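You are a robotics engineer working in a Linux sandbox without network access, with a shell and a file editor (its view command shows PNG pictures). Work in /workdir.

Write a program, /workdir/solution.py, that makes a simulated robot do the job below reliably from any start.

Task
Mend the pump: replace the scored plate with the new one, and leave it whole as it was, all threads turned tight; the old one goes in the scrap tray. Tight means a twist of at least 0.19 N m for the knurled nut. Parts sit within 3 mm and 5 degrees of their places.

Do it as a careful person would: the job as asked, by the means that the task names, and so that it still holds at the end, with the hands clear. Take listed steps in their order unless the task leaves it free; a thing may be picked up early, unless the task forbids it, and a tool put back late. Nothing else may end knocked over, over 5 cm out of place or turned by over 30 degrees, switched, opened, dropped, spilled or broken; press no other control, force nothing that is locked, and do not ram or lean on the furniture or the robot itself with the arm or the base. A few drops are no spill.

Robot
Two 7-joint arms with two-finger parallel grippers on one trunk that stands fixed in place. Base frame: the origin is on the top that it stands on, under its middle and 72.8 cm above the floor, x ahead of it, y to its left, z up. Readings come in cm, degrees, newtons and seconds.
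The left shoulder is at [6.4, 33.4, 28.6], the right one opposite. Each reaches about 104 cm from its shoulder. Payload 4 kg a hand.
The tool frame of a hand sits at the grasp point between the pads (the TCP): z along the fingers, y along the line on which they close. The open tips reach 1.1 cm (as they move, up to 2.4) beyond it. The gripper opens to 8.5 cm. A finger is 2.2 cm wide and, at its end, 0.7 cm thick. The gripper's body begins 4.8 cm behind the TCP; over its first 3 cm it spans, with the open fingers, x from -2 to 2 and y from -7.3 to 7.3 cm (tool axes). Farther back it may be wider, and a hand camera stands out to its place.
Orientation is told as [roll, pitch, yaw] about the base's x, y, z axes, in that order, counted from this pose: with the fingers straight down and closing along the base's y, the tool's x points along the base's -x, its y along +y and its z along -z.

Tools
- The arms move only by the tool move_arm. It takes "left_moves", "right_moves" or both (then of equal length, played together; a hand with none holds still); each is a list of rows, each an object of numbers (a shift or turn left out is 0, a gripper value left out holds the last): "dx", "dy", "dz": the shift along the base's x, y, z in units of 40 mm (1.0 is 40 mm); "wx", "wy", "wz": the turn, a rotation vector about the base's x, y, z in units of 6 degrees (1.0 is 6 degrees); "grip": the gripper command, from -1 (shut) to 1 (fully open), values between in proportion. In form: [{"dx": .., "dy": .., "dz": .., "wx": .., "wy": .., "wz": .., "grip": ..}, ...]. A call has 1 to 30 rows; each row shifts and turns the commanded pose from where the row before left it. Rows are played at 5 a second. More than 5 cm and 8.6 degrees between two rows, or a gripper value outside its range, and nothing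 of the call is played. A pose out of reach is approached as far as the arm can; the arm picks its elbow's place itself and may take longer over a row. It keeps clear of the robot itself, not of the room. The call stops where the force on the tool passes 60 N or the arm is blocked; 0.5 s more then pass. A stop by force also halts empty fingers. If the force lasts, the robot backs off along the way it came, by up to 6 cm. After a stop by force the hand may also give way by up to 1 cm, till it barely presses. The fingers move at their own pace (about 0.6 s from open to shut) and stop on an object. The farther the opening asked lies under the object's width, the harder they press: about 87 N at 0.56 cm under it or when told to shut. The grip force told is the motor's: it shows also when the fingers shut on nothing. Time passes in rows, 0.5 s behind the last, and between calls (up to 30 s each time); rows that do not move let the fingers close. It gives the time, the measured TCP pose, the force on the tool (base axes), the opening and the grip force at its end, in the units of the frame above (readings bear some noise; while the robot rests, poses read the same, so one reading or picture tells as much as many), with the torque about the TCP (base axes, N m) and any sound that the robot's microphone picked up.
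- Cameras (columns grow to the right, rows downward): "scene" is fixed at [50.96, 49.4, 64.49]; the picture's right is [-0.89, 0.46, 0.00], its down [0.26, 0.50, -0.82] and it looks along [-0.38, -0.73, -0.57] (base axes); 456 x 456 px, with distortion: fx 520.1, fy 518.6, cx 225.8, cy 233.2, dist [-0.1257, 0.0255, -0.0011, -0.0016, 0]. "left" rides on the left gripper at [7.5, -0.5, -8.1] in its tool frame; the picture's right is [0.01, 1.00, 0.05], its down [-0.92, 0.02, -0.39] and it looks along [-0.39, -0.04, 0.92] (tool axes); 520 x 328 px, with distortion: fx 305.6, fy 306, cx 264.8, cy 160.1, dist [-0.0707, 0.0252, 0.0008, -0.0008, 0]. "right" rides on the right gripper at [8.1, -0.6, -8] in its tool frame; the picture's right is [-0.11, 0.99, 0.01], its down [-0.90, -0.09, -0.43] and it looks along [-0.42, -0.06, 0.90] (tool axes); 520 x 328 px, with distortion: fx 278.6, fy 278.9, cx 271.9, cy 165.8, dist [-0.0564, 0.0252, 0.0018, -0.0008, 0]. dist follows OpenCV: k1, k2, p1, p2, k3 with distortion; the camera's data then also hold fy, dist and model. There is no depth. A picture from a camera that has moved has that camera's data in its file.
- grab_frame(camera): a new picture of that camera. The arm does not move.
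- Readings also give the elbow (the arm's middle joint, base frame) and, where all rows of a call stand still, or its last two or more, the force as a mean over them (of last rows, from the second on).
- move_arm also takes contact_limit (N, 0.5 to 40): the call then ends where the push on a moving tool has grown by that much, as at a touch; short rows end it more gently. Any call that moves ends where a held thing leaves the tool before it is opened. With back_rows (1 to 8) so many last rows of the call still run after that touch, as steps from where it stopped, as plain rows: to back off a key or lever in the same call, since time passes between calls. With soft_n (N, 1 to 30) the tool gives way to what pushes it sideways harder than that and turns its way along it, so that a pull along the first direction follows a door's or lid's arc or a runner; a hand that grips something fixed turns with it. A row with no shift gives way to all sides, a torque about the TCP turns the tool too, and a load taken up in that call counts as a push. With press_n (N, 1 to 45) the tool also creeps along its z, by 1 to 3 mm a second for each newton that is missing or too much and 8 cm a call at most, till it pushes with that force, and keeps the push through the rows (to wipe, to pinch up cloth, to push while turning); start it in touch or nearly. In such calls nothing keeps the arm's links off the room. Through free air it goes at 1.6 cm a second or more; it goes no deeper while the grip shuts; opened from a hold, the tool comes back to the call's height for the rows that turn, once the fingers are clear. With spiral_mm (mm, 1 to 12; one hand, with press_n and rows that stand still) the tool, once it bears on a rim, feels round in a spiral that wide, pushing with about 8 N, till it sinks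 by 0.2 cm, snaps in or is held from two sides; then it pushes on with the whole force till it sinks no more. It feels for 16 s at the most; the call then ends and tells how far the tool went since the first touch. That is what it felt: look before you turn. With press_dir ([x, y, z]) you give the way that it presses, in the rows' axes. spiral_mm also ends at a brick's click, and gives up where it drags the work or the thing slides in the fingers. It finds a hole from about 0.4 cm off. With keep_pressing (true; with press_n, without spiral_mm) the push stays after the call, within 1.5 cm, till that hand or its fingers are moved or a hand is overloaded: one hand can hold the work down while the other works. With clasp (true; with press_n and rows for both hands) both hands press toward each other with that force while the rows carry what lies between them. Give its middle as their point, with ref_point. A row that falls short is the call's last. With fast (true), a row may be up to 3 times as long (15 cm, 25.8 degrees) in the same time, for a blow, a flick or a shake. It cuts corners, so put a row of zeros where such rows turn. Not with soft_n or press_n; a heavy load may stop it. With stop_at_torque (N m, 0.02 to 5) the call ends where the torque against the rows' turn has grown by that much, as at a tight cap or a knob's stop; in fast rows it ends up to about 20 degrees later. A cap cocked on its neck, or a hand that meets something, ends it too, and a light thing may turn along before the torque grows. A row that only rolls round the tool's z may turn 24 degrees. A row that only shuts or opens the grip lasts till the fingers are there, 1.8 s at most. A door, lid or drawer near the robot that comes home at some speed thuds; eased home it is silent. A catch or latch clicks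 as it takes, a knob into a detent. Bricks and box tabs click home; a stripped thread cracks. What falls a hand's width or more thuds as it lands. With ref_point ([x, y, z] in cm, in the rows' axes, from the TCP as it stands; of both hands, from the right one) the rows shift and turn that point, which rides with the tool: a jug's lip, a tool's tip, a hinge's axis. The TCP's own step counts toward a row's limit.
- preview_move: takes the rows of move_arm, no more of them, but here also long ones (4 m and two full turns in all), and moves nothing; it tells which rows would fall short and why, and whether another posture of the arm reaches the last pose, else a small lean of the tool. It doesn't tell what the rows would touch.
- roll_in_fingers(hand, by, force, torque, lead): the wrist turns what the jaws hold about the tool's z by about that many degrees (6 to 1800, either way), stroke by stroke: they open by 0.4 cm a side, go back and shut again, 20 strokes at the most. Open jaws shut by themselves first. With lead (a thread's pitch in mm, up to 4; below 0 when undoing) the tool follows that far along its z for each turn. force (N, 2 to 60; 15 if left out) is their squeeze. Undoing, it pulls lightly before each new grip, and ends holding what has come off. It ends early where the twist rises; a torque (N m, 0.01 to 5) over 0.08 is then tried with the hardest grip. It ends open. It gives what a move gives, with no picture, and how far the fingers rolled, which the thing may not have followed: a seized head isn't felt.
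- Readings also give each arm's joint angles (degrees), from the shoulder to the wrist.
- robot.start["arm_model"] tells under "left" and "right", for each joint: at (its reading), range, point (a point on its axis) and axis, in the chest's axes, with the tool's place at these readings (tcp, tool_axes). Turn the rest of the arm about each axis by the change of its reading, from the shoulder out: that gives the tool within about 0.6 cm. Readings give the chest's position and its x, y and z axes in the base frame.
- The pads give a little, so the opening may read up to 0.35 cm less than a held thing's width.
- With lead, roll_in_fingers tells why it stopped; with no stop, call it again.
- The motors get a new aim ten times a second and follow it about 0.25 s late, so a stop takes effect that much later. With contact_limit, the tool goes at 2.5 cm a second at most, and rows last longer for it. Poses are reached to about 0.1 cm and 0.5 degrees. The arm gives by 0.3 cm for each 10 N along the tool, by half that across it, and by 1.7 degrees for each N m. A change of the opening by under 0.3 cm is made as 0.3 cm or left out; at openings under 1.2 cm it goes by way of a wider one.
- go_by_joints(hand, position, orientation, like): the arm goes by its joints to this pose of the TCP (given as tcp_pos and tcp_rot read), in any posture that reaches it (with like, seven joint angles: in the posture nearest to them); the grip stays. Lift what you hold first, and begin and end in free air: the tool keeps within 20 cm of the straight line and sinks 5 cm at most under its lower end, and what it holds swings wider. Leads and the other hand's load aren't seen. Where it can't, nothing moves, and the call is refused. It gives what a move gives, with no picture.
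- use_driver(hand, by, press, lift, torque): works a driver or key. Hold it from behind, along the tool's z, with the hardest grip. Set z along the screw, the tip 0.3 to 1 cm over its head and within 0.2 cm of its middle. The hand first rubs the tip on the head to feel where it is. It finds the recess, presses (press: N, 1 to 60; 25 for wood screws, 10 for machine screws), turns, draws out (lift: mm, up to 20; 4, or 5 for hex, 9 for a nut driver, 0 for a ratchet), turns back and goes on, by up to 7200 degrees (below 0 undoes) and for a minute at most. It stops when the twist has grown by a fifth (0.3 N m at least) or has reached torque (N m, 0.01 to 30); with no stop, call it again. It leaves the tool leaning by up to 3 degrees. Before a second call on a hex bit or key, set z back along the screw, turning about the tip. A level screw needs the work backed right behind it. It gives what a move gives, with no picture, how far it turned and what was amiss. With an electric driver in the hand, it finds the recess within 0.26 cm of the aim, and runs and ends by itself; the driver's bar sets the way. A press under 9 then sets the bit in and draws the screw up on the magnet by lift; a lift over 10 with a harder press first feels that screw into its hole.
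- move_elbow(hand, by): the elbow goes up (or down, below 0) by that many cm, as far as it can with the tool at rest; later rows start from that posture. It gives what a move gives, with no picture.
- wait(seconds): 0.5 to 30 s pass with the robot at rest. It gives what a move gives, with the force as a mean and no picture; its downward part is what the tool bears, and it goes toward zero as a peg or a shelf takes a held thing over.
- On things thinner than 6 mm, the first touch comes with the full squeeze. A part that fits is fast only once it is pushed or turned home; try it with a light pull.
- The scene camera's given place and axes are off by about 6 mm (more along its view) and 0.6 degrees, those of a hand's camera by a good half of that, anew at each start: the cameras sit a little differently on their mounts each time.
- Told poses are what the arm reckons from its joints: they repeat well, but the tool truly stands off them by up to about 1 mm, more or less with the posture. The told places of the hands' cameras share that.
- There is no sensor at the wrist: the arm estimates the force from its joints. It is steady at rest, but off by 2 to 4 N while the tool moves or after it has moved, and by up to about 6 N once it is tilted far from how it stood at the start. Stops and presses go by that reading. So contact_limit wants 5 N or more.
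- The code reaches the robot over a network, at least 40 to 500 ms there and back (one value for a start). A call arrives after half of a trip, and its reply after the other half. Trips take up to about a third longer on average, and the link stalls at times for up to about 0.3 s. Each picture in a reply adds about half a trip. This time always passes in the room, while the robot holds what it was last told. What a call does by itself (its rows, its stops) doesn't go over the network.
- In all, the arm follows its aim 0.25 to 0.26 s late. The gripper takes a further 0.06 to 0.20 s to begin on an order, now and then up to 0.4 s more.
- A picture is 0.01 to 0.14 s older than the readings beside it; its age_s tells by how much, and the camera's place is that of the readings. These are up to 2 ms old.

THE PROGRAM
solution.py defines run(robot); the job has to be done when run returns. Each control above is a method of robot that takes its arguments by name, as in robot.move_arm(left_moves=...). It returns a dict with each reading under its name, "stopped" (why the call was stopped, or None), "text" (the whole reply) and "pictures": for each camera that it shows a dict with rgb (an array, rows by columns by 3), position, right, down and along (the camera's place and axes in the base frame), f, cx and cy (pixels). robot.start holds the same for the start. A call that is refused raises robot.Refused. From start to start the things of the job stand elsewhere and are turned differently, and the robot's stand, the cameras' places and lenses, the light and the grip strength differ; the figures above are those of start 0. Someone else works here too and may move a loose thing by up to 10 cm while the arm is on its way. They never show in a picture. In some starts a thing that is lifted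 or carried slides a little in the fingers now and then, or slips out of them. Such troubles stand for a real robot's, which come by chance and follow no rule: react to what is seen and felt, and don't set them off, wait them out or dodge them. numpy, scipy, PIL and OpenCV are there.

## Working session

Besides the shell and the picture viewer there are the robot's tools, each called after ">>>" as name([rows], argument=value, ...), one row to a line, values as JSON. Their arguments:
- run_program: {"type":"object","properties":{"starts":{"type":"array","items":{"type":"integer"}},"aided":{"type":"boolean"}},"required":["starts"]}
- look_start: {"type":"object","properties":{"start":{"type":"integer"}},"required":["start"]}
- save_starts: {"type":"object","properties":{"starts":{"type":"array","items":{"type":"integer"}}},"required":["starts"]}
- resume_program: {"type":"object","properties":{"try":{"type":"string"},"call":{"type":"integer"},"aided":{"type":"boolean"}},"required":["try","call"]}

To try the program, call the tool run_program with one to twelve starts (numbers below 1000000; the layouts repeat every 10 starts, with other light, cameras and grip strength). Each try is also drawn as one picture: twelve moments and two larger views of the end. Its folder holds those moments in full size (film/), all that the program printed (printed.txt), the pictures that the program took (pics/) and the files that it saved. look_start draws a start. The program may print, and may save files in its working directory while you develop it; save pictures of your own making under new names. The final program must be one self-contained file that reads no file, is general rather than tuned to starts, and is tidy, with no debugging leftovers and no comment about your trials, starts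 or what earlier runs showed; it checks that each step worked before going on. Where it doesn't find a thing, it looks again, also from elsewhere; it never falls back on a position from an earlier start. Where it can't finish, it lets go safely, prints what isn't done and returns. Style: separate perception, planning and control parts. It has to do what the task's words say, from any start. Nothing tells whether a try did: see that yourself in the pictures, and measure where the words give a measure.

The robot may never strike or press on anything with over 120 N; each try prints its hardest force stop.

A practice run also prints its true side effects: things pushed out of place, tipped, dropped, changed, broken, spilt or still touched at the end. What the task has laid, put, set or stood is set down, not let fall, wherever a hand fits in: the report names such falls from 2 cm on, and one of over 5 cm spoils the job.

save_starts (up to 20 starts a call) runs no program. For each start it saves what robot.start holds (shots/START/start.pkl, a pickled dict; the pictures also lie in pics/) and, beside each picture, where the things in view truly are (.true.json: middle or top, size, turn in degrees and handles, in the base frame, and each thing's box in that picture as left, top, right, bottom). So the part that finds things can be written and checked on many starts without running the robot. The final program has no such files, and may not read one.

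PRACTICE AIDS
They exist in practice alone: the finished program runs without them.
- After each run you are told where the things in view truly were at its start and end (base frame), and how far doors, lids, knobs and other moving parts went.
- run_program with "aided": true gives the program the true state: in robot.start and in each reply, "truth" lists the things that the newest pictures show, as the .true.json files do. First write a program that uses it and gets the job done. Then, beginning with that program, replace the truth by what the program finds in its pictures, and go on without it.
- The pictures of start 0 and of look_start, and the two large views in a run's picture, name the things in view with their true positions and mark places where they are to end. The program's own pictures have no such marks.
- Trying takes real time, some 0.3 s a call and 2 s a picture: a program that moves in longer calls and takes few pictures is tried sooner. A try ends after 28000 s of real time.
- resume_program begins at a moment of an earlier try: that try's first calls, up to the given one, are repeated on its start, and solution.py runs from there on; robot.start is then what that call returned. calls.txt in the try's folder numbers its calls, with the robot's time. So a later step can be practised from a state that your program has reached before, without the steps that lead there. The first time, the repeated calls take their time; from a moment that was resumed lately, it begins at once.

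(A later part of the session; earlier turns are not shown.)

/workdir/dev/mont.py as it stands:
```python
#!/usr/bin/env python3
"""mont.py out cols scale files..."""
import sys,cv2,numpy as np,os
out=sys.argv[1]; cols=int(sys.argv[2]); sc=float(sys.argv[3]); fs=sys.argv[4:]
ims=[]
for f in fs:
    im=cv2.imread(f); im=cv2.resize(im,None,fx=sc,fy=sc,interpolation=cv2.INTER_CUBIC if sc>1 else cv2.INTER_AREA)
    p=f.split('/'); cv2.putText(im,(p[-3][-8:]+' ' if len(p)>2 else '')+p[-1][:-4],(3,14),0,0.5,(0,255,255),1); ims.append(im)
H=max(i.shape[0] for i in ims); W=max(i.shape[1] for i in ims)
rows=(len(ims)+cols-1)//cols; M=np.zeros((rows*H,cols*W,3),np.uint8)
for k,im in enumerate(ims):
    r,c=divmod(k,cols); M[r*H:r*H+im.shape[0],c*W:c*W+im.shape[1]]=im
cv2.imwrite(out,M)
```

```bash
cd /workdir; ls runs; grep real runs/*/printed.txt | cut -c1-100; cut -c1-200 runs/008*/printed.txt
```

```text
002_start15
003_start0
004_start0
005_start0
006_start0
007_start0
008_start1
008_start10
008_start13
008_start15
008_start2
008_start4
008_start6
008_start7
008_start8
008_start9
runs/008_start1/printed.txt:real 20.22005343437195
runs/008_start10/printed.txt:real 18.1149423122406
runs/008_start10/printed.txt:real 69.09898328781128
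runs/008_start13/printed.txt:real 18.536030530929565
runs/008_start15/printed.txt:real 16.374289989471436
runs/008_start2/printed.txt:real 15.288026571273804
runs/008_start4/printed.txt:real 18.025845766067505
runs/008_start6/printed.txt:real 20.242859601974487
runs/008_start7/printed.txt:real 21.214717864990234
runs/008_start8/printed.txt:real 14.739561080932617
runs/008_start8/printed.txt:real 54.9467089176178
runs/008_start9/printed.txt:real 16.117608547210693
2.2 up [37.18, 4.88, 42.01] [0.0, -0.1, 2.7] F [-0.3, -0.8, -0.7] M [0.11, -0.07, -0.02] w 8.52 0.0  
shot 002_left.png []
shot 003_right.png []
5.2 turn [37.14, 4.83, 41.98] [0.1, 0.0, 93.2] F [-0.7, -0.7, -1.1] M [0.09, 0.01, 0.01] w 8.52 0.0  
shot 006_left.png []
shot 007_right.png []
8.4 turn [37.15, 4.84, 42.0] [0.1, 0.0, -177.1] F [0.0, -0.6, -1.1] M [0.11, 0.27, -0.08] w 8.52 0.1  
shot 009_left.png []
shot 010_right.png []
11.5 turn [37.16, 4.83, 42.0] [-0.1, 0.1, -87.1] F [-0.1, -0.6, -0.3] M [-0.01, 0.1, -0.06] w 8.52 0.1  
shot 013_left.png []
shot 014_right.png []
15.1 turn [37.19, 4.86, 42.03] [0.0, -0.1, 137.8] F [0.1, -0.9, -2.1] M [0.16, 0.1, -0.06] w 8.52 0.0  
shot 016_scene.png []
right [-2.9 15.1 31.5 69.8 -8.2 97.3  8.1] [0.0, 0.0, 1.0] [39.1, 15.1, -4.0, 68.1, 1.0, 96.9, -0.6]
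18.3 go_by_joints{'hand': 'right', 'position': [47.65, -34.96, 95.83], 'orientation': [-0.14, 88.01, 176.96], 'like': [np.float64(-2.9), -8, 0, 40, 0, 60, 0]} [47.64, -34.95, 95.85] [-2.0, 88.0, 175.3
[-1.4 -8.1  1.1 40.1  0.3 60.  -0.1]
shot 018_scene.png []
real 20.22005343437195
2.1 up [34.89, 2.51, 42.05] [0.1, 0.1, -1.5] F [-0.7, 1.7, 1.9] M [-0.23, -0.17, -0.05] w 8.51 0.1  
shot 002_left.png []
shot 003_right.png []
5.6 turn [34.86, 2.47, 41.97] [0.1, 0.0, 88.6] F [1.6, 2.8, 1.5] M [-0.35, 0.08, -0.07] w 8.51 0.0  
shot 006_left.png []
shot 007_right.png []
9.0 turn [34.87, 2.49, 42.01] [0.2, 0.3, 178.6] F [0.2, 1.3, 2.6] M [-0.17, -0.09, -0.05] w 8.51 0.0  
shot 009_left.png []
shot 010_right.png []
12.4 turn [34.9, 2.46, 42.03] [0.2, 0.2, -91.3] F [-1.2, 2.7, 1.3] M [-0.43, -0.37, -0.06] w 8.51 0.0  
shot 013_left.png []
shot 014_right.png []
16.2 turn [34.89, 2.51, 42.03] [0.0, 0.1, 133.5] F [0.3, 2.5, 1.1] M [-0.37, -0.05, -0.07] w 8.51 0.1  
shot 016_scene.png []
right [-14.1  15.   21.7  69.   -5.6  97.    5.6] [0.0, 0.0, 1.0] [45.3, 14.8, -1.6, 68.4, 0.4, 96.7, -0.2]
20.2 go_by_joints{'hand': 'right', 'position': [46.5, -43.01, 95.82], 'orientation': [0.14, 88.0, 166.04], 'like': [np.float64(-14.1), -8, 0, 40, 0, 60, 0]} [46.49, -43.02, 95.8] [0.3, 88.0, 166.2] F 
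[-13.5  -8.    0.3  40.1   0.5  60.   -0.2]
shot 018_scene.png []
real 18.1149423122406
23.3 go [30 -5 20] [29.91, -5.05, 19.99] [-0.1, -0.3, 119.9] F [0.8, 1.0, 4.0] M [-0.23, 0.05, -0.14] w 8.51 0.1  
25.0 aim [31.1  -6.84 14.33] [31.1, -6.84, 14.31] [-0.1, -0.2, 120.0] F [1.2, 2.5, 2.2] M [-0.33, 0.09, -0.09] w 8.51 0.0  
25.9    err [-0.   -0.    0.02] [31.1, -6.84, 14.34] [-0.1, -0.2, 120.0] F [1.4, 2.6, 2.3] M [-0.36, 0.12, -0.1] w 8.51 0.1  
27.0    err [-0.   -0.   -0.01] [31.1, -6.84, 14.33] [-0.1, -0.2, 120.0] F [1.4, 2.5, 2.3] M [-0.34, 0.13, -0.1] w 8.51 0.1  
28.0    err [-0. -0. -0.] [31.1, -6.84, 14.33] [-0.1, -0.2, 120.0] F [1.3, 2.6, 2.3] M [-0.34, 0.11, -0.1] w 8.51 0.1  
   final [-0. -0. -0.]
29.8 aim [26.13 -2.49 21.3 ] [26.09, -2.53, 21.31] [-0.1, -0.1, 120.0] F [2.1, 1.5, 0.0] M [-0.24, 0.12, -0.19] w 8.51 0.0  
30.9    err [ 0.04  0.04 -0.01] [26.18, -2.42, 21.26] [-0.1, -0.2, 120.0] F [1.8, 1.2, 0.7] M [-0.2, 0.01, -0.17] w 8.51 0.0  
31.9    err [-0.05 -0.07  0.04] [26.1, -2.53, 21.36] [-0.1, -0.2, 120.0] F [2.3, 1.5, 0.3] M [-0.2, 0.09, -0.16] w 8.51 0.0  
32.9    err [ 0.03  0.04 -0.06] [26.12, -2.53, 21.26] [-0.1, -0.2, 120.0] F [2.5, 1.7, 1.6] M [-0.24, 0.14, -0.17] w 8.51 0.1  
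   final [0.01 0.04 0.04]
34.3 aim [30.85 -3.16 18.35] [30.84, -3.11, 18.34] [-0.1, -0.3, 120.0] F [-0.6, 1.5, 2.3] M [-0.21, -0.06, -0.04] w 8.51 0.2  
35.3    err [ 0.01 -0.05  0.01] [30.82, -3.19, 18.36] [-0.1, -0.2, 120.0] F [-0.7, 1.5, 2.7] M [-0.19, -0.08, -0.04] w 8.51 0.1  
36.2    err [ 0.03  0.03 -0.01] [30.82, -3.19, 18.35] [-0.1, -0.2, 120.0] F [-0.7, 1.4, 2.6] M [-0.16, -0.09, -0.03] w 8.51 0.1  
37.3    err [ 0.03  0.03 -0.  ] [30.97, -3.16, 18.34] [-0.1, -0.2, 120.0] F [-0.8, 1.4, 2.6] M [-0.2, -0.15, 0.08] w 8.51 0.0  
   final [-0.12 -0.    0.01]
38.7 aim [33.48 -2.47 14.02] [33.48, -2.47, 14.04] [-0.1, -0.2, 120.0] F [-1.1, 1.0, 1.8] M [-0.2, -0.27, -0.19] w 8.51 0.0  
39.7    err [ 0.   -0.   -0.02] [33.49, -2.47, 14.03] [-0.1, -0.2, 120.0] F [-1.1, 1.0, 1.9] M [-0.18, -0.27, -0.21] w 8.51 0.0  
40.8    err [-0.01 -0.   -0.01] [33.48, -2.47, 14.03] [-0.1, -0.2, 120.0] F [-1.0, 1.1, 1.9] M [-0.2, -0.25, -0.2] w 8.51 0.0  
41.8    err [ 0.   -0.   -0.01] [33.48, -2.47, 14.03] [-0.1, -0.2, 120.0] F [-1.3, 1.0, 1.9] M [-0.18, -0.29, -0.19] w 8.51 0.1  
   final [ 0.   -0.   -0.01]
43.4 aim [32.86 -8.73 19.84] [32.83, -8.74, 19.81] [-0.1, -0.2, 120.0] F [0.8, 1.6, 1.2] M [-0.22, 0.03, -0.09] w 8.51 0.1  
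44.5    err [0.03 0.01 0.03] [32.85, -8.71, 19.83] [-0.1, -0.1, 120.0] F [0.8, 1.6, 1.2] M [-0.21, 0.01, -0.1] w 8.51 0.0  
45.6    err [ 0.01 -0.02  0.01] [32.85, -8.71, 19.82] [-0.1, -0.2, 120.0] F [0.8, 1.5, 1.2] M [-0.19, 0.02, -0.11] w 8.51 0.2  
46.6    err [ 0.01 -0.02  0.02] [32.94, -8.75, 19.84] [-0.1, -0.2, 120.0] F [0.7, 0.9, 1.4] M [-0.19, 0.02, -0.16] w 8.51 0.0  
   final [-0.08  0.02 -0.  ]
48.2 aim [27.41 -2.09 18.33] [27.4, -2.05, 18.34] [-0.1, -0.2, 120.0] F [0.5, 0.3, 2.4] M [-0.02, 0.03, -0.01] w 8.51 0.1  
49.2    err [ 0.01 -0.04 -0.01] [27.42, -2.08, 18.33] [-0.1, -0.2, 120.0] F [0.4, 0.3, 2.3] M [-0.03, 0.02, -0.01] w 8.51 0.1  
50.2    err [-0.01 -0.01  0.  ] [27.42, -2.08, 18.34] [-0.1, -0.2, 120.0] F [0.6, 0.2, 2.5] M [-0.02, 0.04, -0.01] w 8.51 0.0  
51.2    err [-0.01 -0.01 -0.01] [27.42, -2.08, 18.33] [-0.1, -0.2, 120.0] F [0.5, 0.2, 2.3] M [-0.01, 0.03, -0.02] w 8.51 0.2  
   final [-0.01 -0.01  0.  ]
probe [26, -33, 3] [15.2, -33, 3] heading -180 (array([ 21.2, -33. ,   3. ]), '14', "the arm would meet the robot's body")
probe [20, 0, 3] [3.8, 0, 3] heading -180 (array([10.4,  0. ,  3. ]), '18', "the arm would meet the robot's body")
probe [20, -33, 3] [9.2, -33, 3] heading -135 (array([ 19.2, -33. ,   3. ]), '4', "the arm would meet the robot's body")
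probe [20, 0, 3] [3.8, 0, 3] heading -135 (array([8.6, 0. , 3. ]), '21', "the arm would meet the robot's body")
probe [20, -33, 3] [9.2, -33, 3] heading -90 (array([ 18.8, -33. ,   3. ]), '5', "the arm would meet the robot's body")
probe [20, 0, 3] [3.8, 0, 3] heading -90 (array([10.4,  0. ,  3. ]), '18', "the arm would meet the robot's body")
probe [20, -33, 3] [9.2, -33, 3] heading -45 (array([ 16., -33.,   3.]), '12', "the arm would meet the robot's body")
probe [20, 0, 3] [3.8, 0, 3] heading -45 (array([8.6, 0. , 3. ]), '21', "the arm would meet the robot's body")
probe [20, -33, 3] [9.2, -33, 3] heading 0 (array([ 16.8, -33. ,   3. ]), '10', "the arm would meet the robot's body")
probe [20, 0, 3] [3.8, 0, 3] heading 0 (array([6.2, 0. , 3. ]), '25', "the arm would meet the robot's body")
probe [20, -33, 3] [9.2, -33, 3] heading 45 (array([ 15.6, -33. ,   3. ]), '13', 'the arm would meet the other arm')
probe [20, 0, 3] [3.8, 0, 3] heading 45 (array([8.6, 0. , 3. ]), '21', "the arm would meet the robot's body")
probe [26, -33, 12] [15.2, -33, 12] heading -180 (array([ 20.8, -33. ,  12. ]), '15', 'the arm would meet the other arm')
probe [20, 0, 12] [3.8, 0, 12] heading -180 (array([ 8.,  0., 12.]), '22', "the arm would meet the robot's body")
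probe [20, -33, 12] [9.2, -33, 12] heading -135 (array([ 18.4, -33. ,  12. ]), '6', 'the arm would meet the other arm')
probe [20, 0, 12] [3.8, 0, 12] heading -135 (array([ 4.4,  0. , 12. ]), '28', "the arm would meet the robot's body")
probe [20, -33, 12] [9.2, -33, 12] heading -90 (array([ 18.8, -33. ,  12. ]), '5', "the arm would meet the robot's body")
probe [20, 0, 12] [3.8, 0, 12] heading -90 (array([ 7.4,  0. , 12. ]), '23', "the arm would meet the robot's body")
probe [20, -33, 12] [9.2, -33, 12] heading -45 (array([ 16., -33.,  12.]), '12', 'the arm would meet the other arm')
probe [20, 0, 12] [3.8, 0, 12] heading -45 every row is in reach
probe [20, -33, 12] [9.2, -33, 12] heading 0 (array([ 16.4, -33. ,  12. ]), '11', "the arm would meet the robot's body")
probe [20, 0, 12] [3.8, 0, 12] heading 0 (array([ 3.8,  0. , 12. ]), '29', "the arm would meet the robot's body")
probe [20, -33, 12] [9.2, -33, 12] heading 45 (array([ 15.6, -33. ,  12. ]), '13', "the arm would meet the robot's body")
probe [20, 0, 12] [3.8, 0, 12] heading 45 every row is in reach
probe [26, -33, 25] [15.2, -33, 25] heading -180 (array([ 26., -33.,  25.]), '2', 'joint 4 at its end (1 is at the shoulder)')
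probe [20, 0, 25] [3.8, 0, 25] heading -180 (array([ 4.4,  0. , 25. ]), '28', "the arm would meet the robot's body")
probe [20, -33, 25] [9.2, -33, 25] heading -135 (array([ 16.8, -33. ,  25. ]), '10', 'the arm would meet the other arm')
probe [20, 0, 25] [3.8, 0, 25] heading -135 every row is in reach
probe [20, -33, 25] [9.2, -33, 25] heading -90 (array([ 18.8, -33. ,  25. ]), '5', 'the arm would meet the other arm')
probe [20, 0, 25] [3.8, 0, 25] heading -90 (array([ 3.8,  0. , 25. ]), '29', "the arm would meet the robot's body")
probe [20, -33, 25] [9.2, -33, 25] heading -45 (array([ 15.6, -33. ,  25. ]), '13', 'the arm would meet the other arm')
probe [20, 0, 25] [3.8, 0, 25] heading -45 every row is in reach
probe [20, -33, 25] [9.2, -33, 25] heading 0 (array([ 15.2, -33. ,  25. ]), '14', 'the arm would meet the other arm')
probe [20, 0, 25] [3.8, 0, 25] heading 0 every row is in reach
probe [20, -33, 25] [9.2, -33, 25] heading 45 (array([ 16.4, -33. ,  25. ]), '11', 'the arm would meet the other arm')
probe [20, 0, 25] [3.8, 0, 25] heading 45 every row is in reach
probe [6, -14, 3] [6, -30.2, 3] heading -180 (array([  6. , -20.6,   3. ]), '13', "the arm would meet the robot's body")
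probe [16, -14, 3] [-5.6, -14, 3] heading -180 every row is in reach
probe [6, -14, 3] [6, -30.2, 3] heading -90 (array([  6. , -18.8,   3. ]), '10', "the arm would meet the robot's body")
probe [16, -14, 3] [-5.6, -14, 3] heading -90 every row is in reach
probe [6, -14, 3] [6, -30.2, 3] heading 0 (array([  6. , -20.6,   3. ]), '13', "the arm would meet the robot's body")
probe [16, -14, 3] [-5.6, -14, 3] heading 0 every row is in reach
probe [6, -14, 12] [6, -30.2, 12] heading -180 (array([  6. , -20.6,  12. ]), '13', "the arm would meet the robot's body")
probe [16, -14, 12] [-5.6, -14, 12] heading -180 every row is in reach
probe [6, -14, 12] [6, -30.2, 12] heading -90 (array([  6. , -17.6,  12. ]), '8', 'the arm would meet the other arm')
probe [16, -14, 12] [-5.6, -14, 12] heading -90 every row is in reach
probe [6, -14, 12] [6, -30.2, 12] heading 0 (array([  6. , -20.6,  12. ]), '13', "the arm would meet the robot's body")
probe [16, -14, 12] [-5.6, -14, 12] heading 0 every row is in reach
probe [6, -14, 25] [6, -30.2, 25] heading -180 (array([  6. , -19.4,  25. ]), '11', 'the arm would meet the other arm')
probe [16, -14, 25] [-5.6, -14, 25] heading -180 every row is in reach
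probe [6, -14, 25] [6, -30.2, 25] heading -90 (array([  6. , -19.4,  25. ]), '11', 'the arm would meet the other arm')
probe [16, -14, 25] [-5.6, -14, 25] heading -90 every row is in reach
probe [6, -14, 25] [6, -30.2, 25] heading 0 (array([  6. , -19.4,  25. ]), '11', 'the arm would meet the other arm')
probe [16, -14, 25] [-5.6, -14, 25] heading 0 every row is in reach
real 69.09898328781128
2.0 up [43.24, 52.22, 42.0] [0.1, -0.2, -17.6] F [1.3, -1.3, 0.0] M [0.24, 0.27, -0.16] w 8.51 0.0  
shot 002_left.png []
shot 003_right.png []
5.0 turn [43.31, 52.25, 42.02] [-0.2, 0.2, -107.8] F [2.9, -1.2, 0.7] M [0.16, 0.49, -0.02] w 8.51 0.0  
shot 005_left.png []
shot 007_right.png []
8.0 turn [43.34, 52.26, 41.95] [-0.1, 0.0, 162.0] F [1.2, -1.2, -1.6] M [0.27, 0.17, -0.07] w 8.51 0.1  
shot 009_left.png []
shot 010_right.png []
10.9 turn [43.38, 52.16, 41.96] [-0.1, -0.1, 72.1] F [0.4, -1.7, -0.5] M [0.31, 0.15, -0.06] w 8.51 0.2  
shot 013_left.png []
shot 014_right.png []
14.4 turn [43.36, 52.19, 41.94] [0.2, -0.1, -152.8] F [1.3, -0.3, 0.1] M [0.16, 0.21, -0.03] w 8.51 0.1  
shot 016_scene.png []
left [-13.8  14.9  19.7  69.   -5.2  97.    5. ] [0.0, 0.0, -1.0] [47.1, 14.9, -5.6, 68.3, 1.7, 96.6, -1.3]
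17.5 go_by_joints{'hand': 'left', 'position': [46.56, 42.83, 95.83], 'orientation': [-0.13, 87.99, -166.34], 'like': [np.float64(-13.8), -8, 0, 40, 0, 60, 0]} [46.62, 42.79, 95.84] [-2.1, 87.7, -168.3
[-12.   -7.6   0.9  39.1   1.1  60.9  -0.4]
shot 018_scene.png []
real 18.536030530929565
2.0 up [38.25, 6.19, 42.01] [0.0, -0.3, 5.4] F [1.8, -0.5, -0.8] M [0.15, 0.23, -0.15] w 8.51 0.0  
shot 002_left.png []
shot 003_right.png []
4.9 turn [38.31, 6.15, 42.0] [0.1, -0.1, 95.5] F [0.8, 1.1, -0.2] M [-0.06, 0.26, -0.3] w 8.51 0.0  
shot 005_left.png []
shot 007_right.png []
8.1 turn [38.3, 6.18, 42.03] [-0.3, 0.1, -174.6] F [-1.0, 0.9, -1.4] M [-0.03, -0.16, -0.43] w 8.51 0.0  
shot 009_left.png []
shot 010_right.png []
11.0 turn [38.31, 6.21, 41.94] [-0.2, 0.0, -84.6] F [0.7, -0.3, -0.6] M [-0.16, 0.06, -0.11] w 8.51 0.1  
shot 013_left.png []
shot 014_right.png []
14.4 turn [38.3, 6.21, 42.02] [-0.1, 0.0, 140.3] F [-0.1, 0.3, 0.2] M [0.19, -0.04, -0.33] w 8.51 0.0  
shot 016_scene.png []
right [-30.7  14.7   8.7  68.7  -2.5  96.8   2.2] [0.0, 0.0, 1.0] [36.2, 15.0, -4.9, 68.3, 1.4, 96.8, -1.0]
17.4 go_by_joints{'hand': 'right', 'position': [41.96, -54.17, 95.82], 'orientation': [0.2, 88.0, 149.5], 'like': [np.float64(-30.7), -8, 0, 40, 0, 60, 0]} [41.95, -54.12, 95.84] [0.3, 87.6, 149.5] F 
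[-30.5  -7.6  -0.2  38.9   0.6  61.1  -0.3]
shot 018_scene.png []
real 16.374289989471436
2.0 up [35.06, 2.71, 41.97] [-0.2, 0.1, -1.3] F [-0.1, -2.5, -1.9] M [0.44, -0.01, 0.04] w 8.53 0.0  
shot 002_left.png []
shot 003_right.png []
4.5 turn [35.08, 2.66, 41.99] [0.0, 0.2, 88.8] F [-1.9, -1.1, 0.5] M [0.11, -0.23, 0.17] w 8.53 0.0  
shot 005_left.png []
shot 006_right.png []
7.0 turn [35.08, 2.61, 41.99] [0.1, 0.2, 178.7] F [-1.7, -0.4, -1.7] M [0.06, -0.17, 0.02] w 8.53 0.0  
shot 009_left.png []
shot 010_right.png []
9.5 turn [35.05, 2.62, 41.98] [0.1, -0.1, -91.2] F [-0.1, 0.3, -2.0] M [-0.09, 0.02, 0.08] w 8.53 0.0  
shot 012_left.png []
shot 013_right.png []
12.6 turn [35.09, 2.71, 41.99] [-0.3, 0.0, 133.5] F [-0.3, 0.8, -1.4] M [-0.01, 0.09, 0.16] w 8.53 0.1  
shot 016_scene.png []
right [-22.6   6.9  -4.7  78.5   0.5  94.6  -0.5] [0.0, 0.0, 1.0] [44.4, 14.9, -2.6, 68.3, 1.0, 96.8, -0.3]
< truncated lines 207-220 >
... tilt': [-19.5, 64.2]}
shot 013_left.png []
shot 014_right.png []
15.7 turn [35.86, 3.53, 41.96] [0.1, 0.0, 135.4] F [1.0, 0.7, -1.9] M [-0.05, 0.1, -0.12] w 8.53 0.1  {'head pan, tilt': [-19.5, 64.2]}
shot 016_scene.png []
right [-16.7   8.6   7.9  76.4  -1.2  95.2   1.9] [0.0, 0.0, 1.0] [43.4, 14.8, -1.4, 68.5, 0.2, 96.6, 0.0]
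19.0 go_by_joints{'hand': 'right', 'position': [46.01, -44.87, 95.83], 'orientation': [-0.29, 88.01, 163.01], 'like': [np.float64(-16.7), -8, 0, 40, 0, 60, 0]} [46.07, -44.89, 95.8] [2.3, 87.6, 165.7]
[-16.8  -7.6   0.1  39.1  -0.3  60.9   0.3]
shot 018_scene.png []
real 18.025845766067505
2.2 up [36.79, 4.48, 42.04] [0.0, -0.1, 2.3] F [-0.2, -0.9, 0.4] M [0.14, -0.14, -0.15] w 8.53 0.0  
shot 002_left.png []
shot 003_right.png []
5.5 turn [36.76, 4.42, 41.98] [0.0, 0.0, 92.2] F [0.5, 0.2, 0.7] M [-0.09, 0.02, 0.05] w 8.53 0.1  
shot 006_left.png []
shot 007_right.png []
8.8 turn [36.72, 4.39, 41.96] [-0.1, 0.0, -177.9] F [0.7, 0.6, 1.1] M [-0.14, 0.1, -0.1] w 8.53 0.1  
shot 009_left.png []
shot 010_right.png []
12.1 turn [36.76, 4.44, 41.99] [0.1, 0.1, -87.9] F [0.8, -0.4, 1.4] M [0.09, 0.06, 0.0] w 8.53 0.0  
shot 013_left.png []
shot 014_right.png []
15.8 turn [36.74, 4.42, 41.99] [0.1, 0.0, 137.1] F [0.4, 1.1, 0.6] M [-0.12, -0.08, -0.01] w 8.53 0.0  
shot 016_scene.png []
right [-30.2   8.6   2.3  76.5  -0.5  95.    0.7] [0.0, 0.0, 1.0] [42.2, 14.9, -0.6, 68.4, 0.0, 96.8, 0.1]
19.1 go_by_joints{'hand': 'right', 'position': [42.15, -53.87, 95.79], 'orientation': [0.02, 88.0, 149.82], 'like': [np.float64(-30.2), -8, 0, 40, 0, 60, 0]} [42.13, -53.95, 95.78] [2.2, 87.8, 152.2] 
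[-26.   -7.9   2.7  39.6   1.4  60.5  -0.3]
shot 018_scene.png []
real 20.242859601974487
2.1 up [35.5, 3.13, 41.96] [0.0, 0.0, -0.1] F [1.9, 0.2, -1.1] M [-0.06, 0.25, 0.08] w 8.51 0.0  
shot 002_left.png []
shot 003_right.png []
6.1 turn [35.54, 3.17, 41.96] [0.0, 0.0, 89.7] F [-1.0, -0.4, -0.7] M [-0.01, -0.22, 0.1] w 8.51 0.1  
shot 006_left.png []
shot 007_right.png []
10.1 turn [35.52, 3.16, 41.99] [0.0, 0.1, 179.9] F [-0.3, 0.5, -2.3] M [-0.1, -0.13, 0.01] w 8.51 0.0  
shot 009_left.png []
shot 010_right.png []
14.1 turn [35.53, 3.11, 41.93] [-0.1, 0.2, -90.2] F [-0.2, -0.3, -3.2] M [0.08, -0.23, 0.08] w 8.51 0.0  
shot 013_left.png []
shot 014_right.png []
18.5 turn [35.56, 3.2, 41.96] [0.0, 0.0, 134.6] F [-0.4, -2.9, -0.1] M [0.41, -0.19, 0.03] w 8.51 0.0  
shot 017_scene.png []
right [ 2.1 15.6 32.7 69.4 -8.4 97.3  8.1] [0.0, 0.0, 1.0] [43.9, 14.9, -1.6, 68.4, 0.5, 96.7, -0.1]
22.3 go_by_joints{'hand': 'right', 'position': [47.7, -31.34, 95.83], 'orientation': [-0.05, 88.0, -177.94], 'like': [np.float64(2.1), -8, 0, 40, 0, 60, 0]} [47.7, -31.31, 95.84] [-2.6, 88.0, 179.8] F
[ 3.1 -8.   0.9 40.1 -0.1 59.9  0.1]
shot 019_scene.png []
real 21.214717864990234
2.0 up [37.99, 5.72, 42.0] [-0.1, -0.1, 4.6] F [-0.3, 1.1, 0.5] M [-0.15, -0.01, -0.05] w 8.53 0.0  {'head pan, tilt': [-37.3, 62.6]}
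shot 002_left.png []
shot 003_right.png []
4.5 turn [37.99, 5.71, 41.95] [0.0, 0.1, 94.7] F [-1.2, 1.0, -0.9] M [-0.19, -0.31, 0.0] w 8.53 0.1  {'head pan, tilt': [-37.3, 62.6]}
shot 005_left.png []
shot 006_right.png []
7.2 turn [37.95, 5.73, 41.99] [0.2, -0.1, -175.5] F [-1.2, 1.4, 1.4] M [-0.14, -0.09, -0.01] w 8.53 0.0  {'head pan, tilt': [-37.3, 62.6]}
shot 009_left.png []
shot 010_right.png []
9.8 turn [38.06, 5.73, 41.92] [0.2, 0.1, -85.4] F [-0.7, 0.7, 1.1] M [-0.07, 0.05, 0.13] w 8.53 0.2  {'head pan, tilt': [-37.3, 62.6]}
shot 012_left.png []
shot 013_right.png []
12.8 turn [38.01, 5.74, 42.01] [0.0, 0.0, 139.5] F [-0.5, 1.0, 0.2] M [-0.1, 0.15, 0.0] w 8.53 0.0  {'head pan, tilt': [-37.3, 62.6]}
shot 016_scene.png []
right [-8.5 15.2 26.4 69.2 -6.8 97.1  6.8] [0.0, 0.0, 1.0] [39.6, 14.9, -1.0, 68.3, 0.3, 96.7, 0.0]
15.7 go_by_joints{'hand': 'right', 'position': [47.29, -39.04, 95.86], 'orientation': [0.02, 88.01, 171.52], 'like': [np.float64(-8.5), -8, 0, 40, 0, 60, 0]} [47.31, -39.06, 95.83] [5.9, 87.8, 177.1] 
[-7.8 -7.7  0.  39.4  1.1 60.6 -0.4]
shot 018_scene.png []
real 14.739561080932617
18.5 go [30 -5 20] [29.94, -4.98, 19.97] [-0.1, -0.2, 120.0] F [-0.7, 0.9, 0.7] M [-0.16, -0.2, 0.0] w 8.53 0.1  {'head pan, tilt': [-37.3, 62.6]}
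19.9 aim [31.1  -6.84 14.33] [31.1, -6.8, 14.34] [-0.1, -0.2, 120.0] F [-1.2, 0.8, 1.2] M [-0.06, -0.13, -0.06] w 8.53 0.0  {'head pan, tilt': [-37.3, 62.6]}
20.7    err [-0.   -0.04 -0.01] [31.1, -6.8, 14.38] [-0.1, -0.1, 120.0] F [-1.3, 0.8, 1.3] M [-0.04, -0.13, -0.07] w 8.53 0.1  {'head pan, tilt': [-37.3, 62.6]}
21.6    err [-0.   -0.04 -0.05] [31.03, -6.9, 14.25] [-0.1, -0.1, 120.0] F [-1.0, 0.9, 1.4] M [-0.05, -0.06, -0.05] w 8.53 0.1  {'head pan, tilt': [-37.3, 62.6]}
22.4    err [0.07 0.06 0.08] [31.18, -6.86, 14.35] [-0.1, -0.1, 120.0] F [-1.5, 0.7, 0.9] M [-0.03, -0.18, 0.1] w 8.53 0.0  {'head pan, tilt': [-37.3, 62.6]}
   final [-0.08  0.02 -0.02]
24.0 aim [26.13 -2.49 21.3 ] [26.11, -2.43, 21.31] [-0.1, -0.1, 120.0] F [-0.3, 0.4, -0.1] M [0.01, 0.0, 0.04] w 8.53 0.1  {'head pan, tilt': [-37.3, 62.6]}
24.8    err [ 0.02 -0.06 -0.01] [26.07, -2.54, 21.3] [-0.1, -0.1, 120.0] F [-0.1, 0.6, 0.0] M [0.11, 0.07, -0.04] w 8.53 0.0  {'head pan, tilt': [-37.3, 62.6]}
25.6    err [0.06 0.05 0.  ] [26.22, -2.51, 21.29] [-0.1, -0.1, 120.0] F [-0.6, 1.1, 0.2] M [-0.01, -0.01, -0.03] w 8.53 0.0  {'head pan, tilt': [-37.3, 62.6]}
26.5    err [-0.09  0.02  0.01] [26.14, -2.46, 21.26] [-0.1, -0.1, 120.0] F [-0.6, 0.9, 0.1] M [-0.01, 0.02, -0.03] w 8.53 0.0  {'head pan, tilt': [-37.3, 62.6]}
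   final [-0.01 -0.03  0.04]
27.7 aim [30.85 -3.16 18.35] [30.84, -3.13, 18.34] [-0.1, -0.2, 120.0] F [-1.1, 0.2, 1.4] M [-0.05, -0.11, 0.12] w 8.53 0.1  {'head pan, tilt': [-37.3, 62.6]}
28.5    err [ 0.01 -0.03  0.01] [30.81, -3.13, 18.36] [-0.1, -0.1, 120.0] F [-1.1, 0.2, 1.2] M [-0.04, -0.12, 0.12] w 8.53 0.1  {'head pan, tilt': [-37.3, 62.6]}
29.3    err [ 0.04 -0.03 -0.01] [30.91, -3.19, 18.39] [-0.1, -0.1, 120.0] F [-1.1, 0.6, 1.0] M [-0.16, -0.12, 0.08] w 8.53 0.0  {'head pan, tilt': [-37.3, 62.6]}
30.1    err [-0.06  0.03 -0.04] [30.81, -3.1, 18.35] [-0.1, -0.1, 120.0] F [-0.7, 0.2, 1.2] M [-0.13, 0.06, -0.01] w 8.53 0.0  {'head pan, tilt': [-37.3, 62.6]}
   final [ 0.04 -0.06 -0.  ]
31.3 aim [33.48 -2.47 14.02] [33.46, -2.37, 14.05] [-0.1, -0.1, 120.0] F [-1.3, 0.0, 0.9] M [-0.02, -0.11, 0.01] w 8.53 0.1  {'head pan, tilt': [-37.3, 62.6]}
32.1    err [ 0.02 -0.1  -0.03] [33.44, -2.53, 14.07] [-0.1, -0.1, 120.0] F [-0.7, 0.2, 0.8] M [0.05, 0.03, -0.04] w 8.53 0.0  {'head pan, tilt': [-37.3, 62.6]}
33.0    err [ 0.04  0.06 -0.05] [33.51, -2.44, 13.95] [-0.1, -0.1, 120.0] F [-1.0, 0.1, 0.7] M [0.02, 0.0, 0.14] w 8.53 0.1  {'head pan, tilt': [-37.3, 62.6]}
33.8    err [-0.03 -0.03  0.07] [33.5, -2.46, 14.05] [-0.1, -0.1, 120.0] F [-1.2, 0.3, 0.1] M [-0.06, 0.0, 0.0] w 8.53 0.0  {'head pan, tilt': [-37.3, 62.6]}
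   final [-0.02 -0.01 -0.03]
35.2 aim [32.86 -8.73 19.84] [32.84, -8.67, 19.89] [-0.1, -0.1, 120.0] F [0.2, 2.6, -0.7] M [-0.38, 0.15, 0.04] w 8.53 0.1  {'head pan, tilt': [-37.3, 62.6]}
36.0    err [ 0.02 -0.06 -0.05] [32.81, -8.63, 19.86] [-0.1, -0.1, 120.0] F [0.3, 2.5, -0.7] M [-0.35, 0.15, -0.01] w 8.53 0.0  {'head pan, tilt': [-37.3, 62.6]}
36.9    err [ 0.05 -0.1  -0.02] [32.84, -8.8, 19.75] [-0.1, -0.1, 120.0] F [0.3, 1.5, -0.3] M [-0.13, 0.15, 0.01] w 8.53 0.0  {'head pan, tilt': [-37.3, 62.6]}
37.7    err [0.02 0.07 0.09] [32.86, -8.72, 19.84] [-0.1, -0.1, 120.0] F [0.0, 1.1, -0.8] M [-0.14, 0.06, -0.05] w 8.53 0.1  {'head pan, tilt': [-37.3, 62.6]}
   final [-0.   -0.01 -0.  ]
39.1 aim [27.41 -2.09 18.33] [27.33, -2.0, 18.32] [-0.1, -0.1, 120.0] F [-0.8, 0.5, 0.7] M [-0.05, -0.27, 0.12] w 8.53 0.0  {'head pan, tilt': [-37.3, 62.6]}
39.9    err [ 0.08 -0.09  0.01] [27.43, -2.08, 18.34] [-0.1, -0.1, 120.0] F [-0.8, 1.0, 0.4] M [-0.16, -0.11, 0.02] w 8.53 0.0  {'head pan, tilt': [-37.3, 62.6]}
40.7    err [-0.02 -0.01 -0.01] [27.42, -2.08, 18.34] [-0.1, -0.1, 120.0] F [-0.9, 1.0, 0.5] M [-0.15, -0.12, 0.03] w 8.53 0.0  {'head pan, tilt': [-37.3, 62.6]}
41.5    err [-0.01 -0.01 -0.01] [27.42, -2.08, 18.34] [-0.1, -0.1, 120.0] F [-0.9, 1.0, 0.4] M [-0.15, -0.11, 0.03] w 8.53 0.0  {'head pan, tilt': [-37.3, 62.6]}
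   final [-0.01 -0.01 -0.01]
probe [26, -33, 3] [15.2, -33, 3] heading -180 (array([ 21.2, -33. ,   3. ]), '14', "the arm would meet the robot's body")
probe [20, 0, 3] [3.8, 0, 3] heading -180 (array([10.4,  0. ,  3. ]), '18', "the arm would meet the robot's body")
probe [20, -33, 3] [9.2, -33, 3] heading -135 (array([ 19.2, -33. ,   3. ]), '4', "the arm would meet the robot's body")
probe [20, 0, 3] [3.8, 0, 3] heading -135 (array([8.6, 0. , 3. ]), '21', "the arm would meet the robot's body")
probe [20, -33, 3] [9.2, -33, 3] heading -90 (array([ 18.8, -33. ,   3. ]), '5', "the arm would meet the robot's body")
probe [20, 0, 3] [3.8, 0, 3] heading -90 (array([10.4,  0. ,  3. ]), '18', "the arm would meet the robot's body")
probe [20, -33, 3] [9.2, -33, 3] heading -45 (array([ 16., -33.,   3.]), '12', "the arm would meet the robot's body")
probe [20, 0, 3] [3.8, 0, 3] heading -45 (array([8.6, 0. , 3. ]), '21', "the arm would meet the robot's body")
probe [20, -33, 3] [9.2, -33, 3] heading 0 (array([ 16.8, -33. ,   3. ]), '10', "the arm would meet the robot's body")
probe [20, 0, 3] [3.8, 0, 3] heading 0 (array([6.2, 0. , 3. ]), '25', "the arm would meet the robot's body")
probe [20, -33, 3] [9.2, -33, 3] heading 45 (array([ 15.6, -33. ,   3. ]), '13', 'the arm would meet the other arm')
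probe [20, 0, 3] [3.8, 0, 3] heading 45 (array([8.6, 0. , 3. ]), '21', "the arm would meet the robot's body")
probe [26, -33, 12] [15.2, -33, 12] heading -180 (array([ 20.4, -33. ,  12. ]), '16', "the arm would meet the robot's body")
probe [20, 0, 12] [3.8, 0, 12] heading -180 (array([ 8.,  0., 12.]), '22', "the arm would meet the robot's body")
probe [20, -33, 12] [9.2, -33, 12] heading -135 (array([ 18., -33.,  12.]), '7', 'the arm would meet the other arm')
probe [20, 0, 12] [3.8, 0, 12] heading -135 (array([ 4.4,  0. , 12. ]), '28', "the arm would meet the robot's body")
probe [20, -33, 12] [9.2, -33, 12] heading -90 (array([ 18.8, -33. ,  12. ]), '5', "the arm would meet the robot's body")
probe [20, 0, 12] [3.8, 0, 12] heading -90 (array([ 7.4,  0. , 12. ]), '23', "the arm would meet the robot's body")
probe [20, -33, 12] [9.2, -33, 12] heading -45 (array([ 16., -33.,  12.]), '12', "the arm would meet the robot's body")
probe [20, 0, 12] [3.8, 0, 12] heading -45 every row is in reach
probe [20, -33, 12] [9.2, -33, 12] heading 0 (array([ 16.8, -33. ,  12. ]), '10', "the arm would meet the robot's body")
probe [20, 0, 12] [3.8, 0, 12] heading 0 (array([ 3.8,  0. , 12. ]), '29', "the arm would meet the robot's body")
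probe [20, -33, 12] [9.2, -33, 12] heading 45 (array([ 15.6, -33. ,  12. ]), '13', "the arm would meet the robot's body")
probe [20, 0, 12] [3.8, 0, 12] heading 45 every row is in reach
probe [26, -33, 25] [15.2, -33, 25] heading -180 (array([ 26., -33.,  25.]), '2', 'joint 4 at its end (1 is at the shoulder)')
probe [20, 0, 25] [3.8, 0, 25] heading -180 (array([ 4.4,  0. , 25. ]), '28', "the arm would meet the robot's body")
probe [20, -33, 25] [9.2, -33, 25] heading -135 (array([ 16.4, -33. ,  25. ]), '11', 'the arm would meet the other arm')
probe [20, 0, 25] [3.8, 0, 25] heading -135 every row is in reach
probe [20, -33, 25] [9.2, -33, 25] heading -90 (array([ 18.4, -33. ,  25. ]), '6', 'the arm would meet the other arm')
probe [20, 0, 25] [3.8, 0, 25] heading -90 (array([ 3.8,  0. , 25. ]), '29', "the arm would meet the robot's body")
probe [20, -33, 25] [9.2, -33, 25] heading -45 (array([ 16., -33.,  25.]), '12', 'the arm would meet the other arm')
probe [20, 0, 25] [3.8, 0, 25] heading -45 every row is in reach
probe [20, -33, 25] [9.2, -33, 25] heading 0 (array([ 14.8, -33. ,  25. ]), '15', 'the arm would meet the other arm')
probe [20, 0, 25] [3.8, 0, 25] heading 0 every row is in reach
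probe [20, -33, 25] [9.2, -33, 25] heading 45 (array([ 16.4, -33. ,  25. ]), '11', 'the arm would meet the other arm')
probe [20, 0, 25] [3.8, 0, 25] heading 45 every row is in reach
probe [6, -14, 3] [6, -30.2, 3] heading -180 (array([  6. , -20.6,   3. ]), '13', "the arm would meet the robot's body")
probe [16, -14, 3] [-5.6, -14, 3] heading -180 every row is in reach
probe [6, -14, 3] [6, -30.2, 3] heading -90 (array([  6. , -18.8,   3. ]), '10', "the arm would meet the robot's body")
probe [16, -14, 3] [-5.6, -14, 3] heading -90 every row is in reach
probe [6, -14, 3] [6, -30.2, 3] heading 0 (array([  6. , -20.6,   3. ]), '13', "the arm would meet the robot's body")
probe [16, -14, 3] [-5.6, -14, 3] heading 0 every row is in reach
probe [6, -14, 12] [6, -30.2, 12] heading -180 (array([  6. , -20.6,  12. ]), '13', "the arm would meet the robot's body")
probe [16, -14, 12] [-5.6, -14, 12] heading -180 every row is in reach
probe [6, -14, 12] [6, -30.2, 12] heading -90 (array([  6. , -18.2,  12. ]), '9', 'the arm would meet the other arm')
probe [16, -14, 12] [-5.6, -14, 12] heading -90 every row is in reach
probe [6, -14, 12] [6, -30.2, 12] heading 0 (array([  6. , -20.6,  12. ]), '13', "the arm would meet the robot's body")
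probe [16, -14, 12] [-5.6, -14, 12] heading 0 every row is in reach
probe [6, -14, 25] [6, -30.2, 25] heading -180 (array([  6. , -19.4,  25. ]), '11', 'the arm would meet the other arm')
probe [16, -14, 25] [-5.6, -14, 25] heading -180 every row is in reach
probe [6, -14, 25] [6, -30.2, 25] heading -90 (array([  6. , -19.4,  25. ]), '11', 'the arm would meet the other arm')
probe [16, -14, 25] [-5.6, -14, 25] heading -90 every row is in reach
probe [6, -14, 25] [6, -30.2, 25] heading 0 (array([  6. , -19.4,  25. ]), '11', 'the arm would meet the other arm')
probe [16, -14, 25] [-5.6, -14, 25] heading 0 every row is in reach
real 54.9467089176178
2.0 up [46.12, 45.48, 42.04] [-0.3, -0.1, -27.9] F [0.8, 0.7, -1.9] M [-0.11, 0.02, 0.01] w 8.53 0.1  
shot 002_left.png []
shot 003_right.png []
4.3 turn [46.15, 45.48, 42.06] [0.0, -0.1, -117.9] F [0.7, -0.1, 0.3] M [0.18, 0.06, -0.08] w 8.53 0.2  
shot 005_left.png []
shot 006_right.png []
6.8 turn [46.12, 45.45, 42.05] [-0.2, 0.0, 152.4] F [3.3, -0.9, 0.4] M [0.21, 0.54, 0.08] w 8.53 0.1  
shot 009_left.png []
shot 010_right.png []
9.3 turn [46.1, 45.49, 42.01] [0.0, -0.2, 62.1] F [1.1, 0.0, -0.1] M [0.06, 0.1, 0.05] w 8.53 0.2  
shot 012_left.png []
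shot 013_right.png []
12.2 turn [46.11, 45.43, 42.08] [0.2, 0.0, -162.7] F [2.7, -0.3, -0.3] M [0.04, 0.4, 0.01] w 8.53 0.0  
shot 016_scene.png []
left [ 3.5 15.4 30.5 69.2 -8.  97.4  7.7] [0.0, 0.0, -1.0] [32.4, 14.8, 1.1, 68.4, -0.3, 96.8, 0.6]
15.0 go_by_joints{'hand': 'left', 'position': [47.62, 30.33, 95.82], 'orientation': [-0.12, 88.0, 176.38], 'like': [np.float64(3.5), -8, 0, 40, 0, 60, 0]} [47.67, 30.31, 95.86] [-1.5, 87.8, 174.8] F [
[ 4.8 -7.8  0.9 39.4  0.4 60.6  0. ]
shot 018_scene.png []
real 16.117608547210693
```

```bash
cd /workdir
dev/mont.py dev/a.png 4 0.75 $(for s in 13 2; do ls runs/008_start$s/pics/*_left.png | tail -n 4;  ls runs/008_start$s/pics/*_right.png | tail -n 4; done) $(ls runs/008_start15/pics/*_left.png | tail -n 4)
```

```text
(no output)
```

View /workdir/dev/a.png

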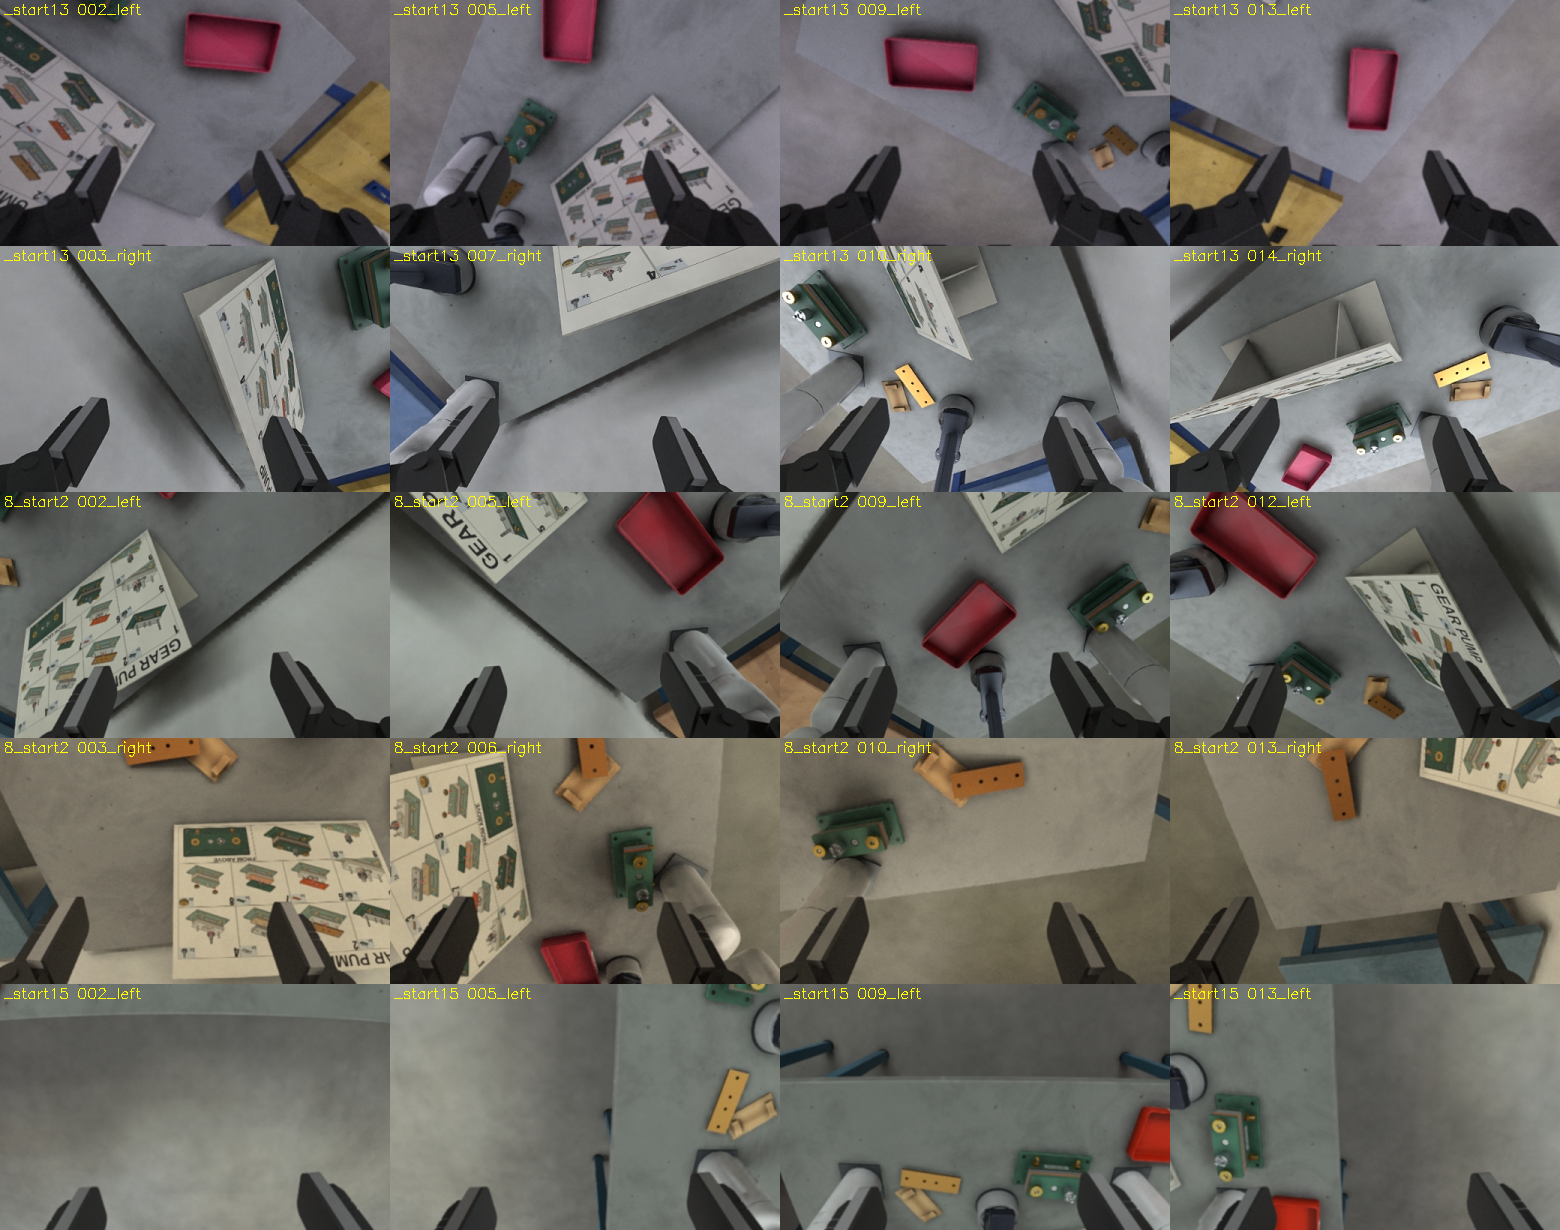

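```bash
cd /workdir; cat > dev/ortho0.py <<'EOF'
import cv2,numpy as np,json,glob,warnings
warnings.simplefilter('ignore')
TZ={10:-.8,1:-.8,2:-.6,13:-.3,4:-.5,15:-.4,6:0,7:-.2,8:-.6,9:-.9}
out=[]
for s in TZ:
    xs=np.arange(-45,90,0.4); ys=np.arange(-95,95,0.4)
    X,Y=np.meshgrid(xs,ys[::-1]); P=np.stack([X,Y,X*0+TZ[s]],-1); L=[]
    for f in sorted(glob.glob(f'runs/008_start{s}/pics/*.png')):
        c=json.load(open(f[:-4]+'.json')); im=cv2.imread(f).astype(np.float32)
        im=im/np.median(im.reshape(-1,3),0)*120
        Q=(P-c['position'])@np.array([c['right'],c['down'],c['along']]).T
        x=Q[...,0]/Q[...,2]; y=Q[...,1]/Q[...,2]; r2=x*x+y*y; d=c['dist']; k=1+d[0]*r2+d[1]*r2*r2
        u=(x*k*c['f']+c['cx']).astype(np.float32); v=(y*k*c['fy']+c['cy']).astype(np.float32)
        o=cv2.remap(im,u,v,cv2.INTER_LINEAR,borderValue=(np.nan,)*3); o[Q[...,2]<1]=np.nan
        if 'scene' not in f: o[(y>0.1)&(abs(x)>0.22)]=np.nan
        L.append(o)
    m=np.nan_to_num(np.nanmedian(L,0)).clip(0,255).astype(np.uint8)
    for by,col in ((33,(255,255,0)),(-33,(255,0,255))):
        for r in (24,72): cv2.circle(m,(int(51/.4),int((95-by)/.4)),int(r/.4),col,1)
    cv2.putText(m,str(s),(5,25),0,1,(0,255,255),2); out.append(m)
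cv2.imwrite('dev/a.png',np.vstack([np.hstack(out[:5]),np.hstack(out[5:])]))
EOF
python3 dev/ortho0.py
```

```text
(no output)
```

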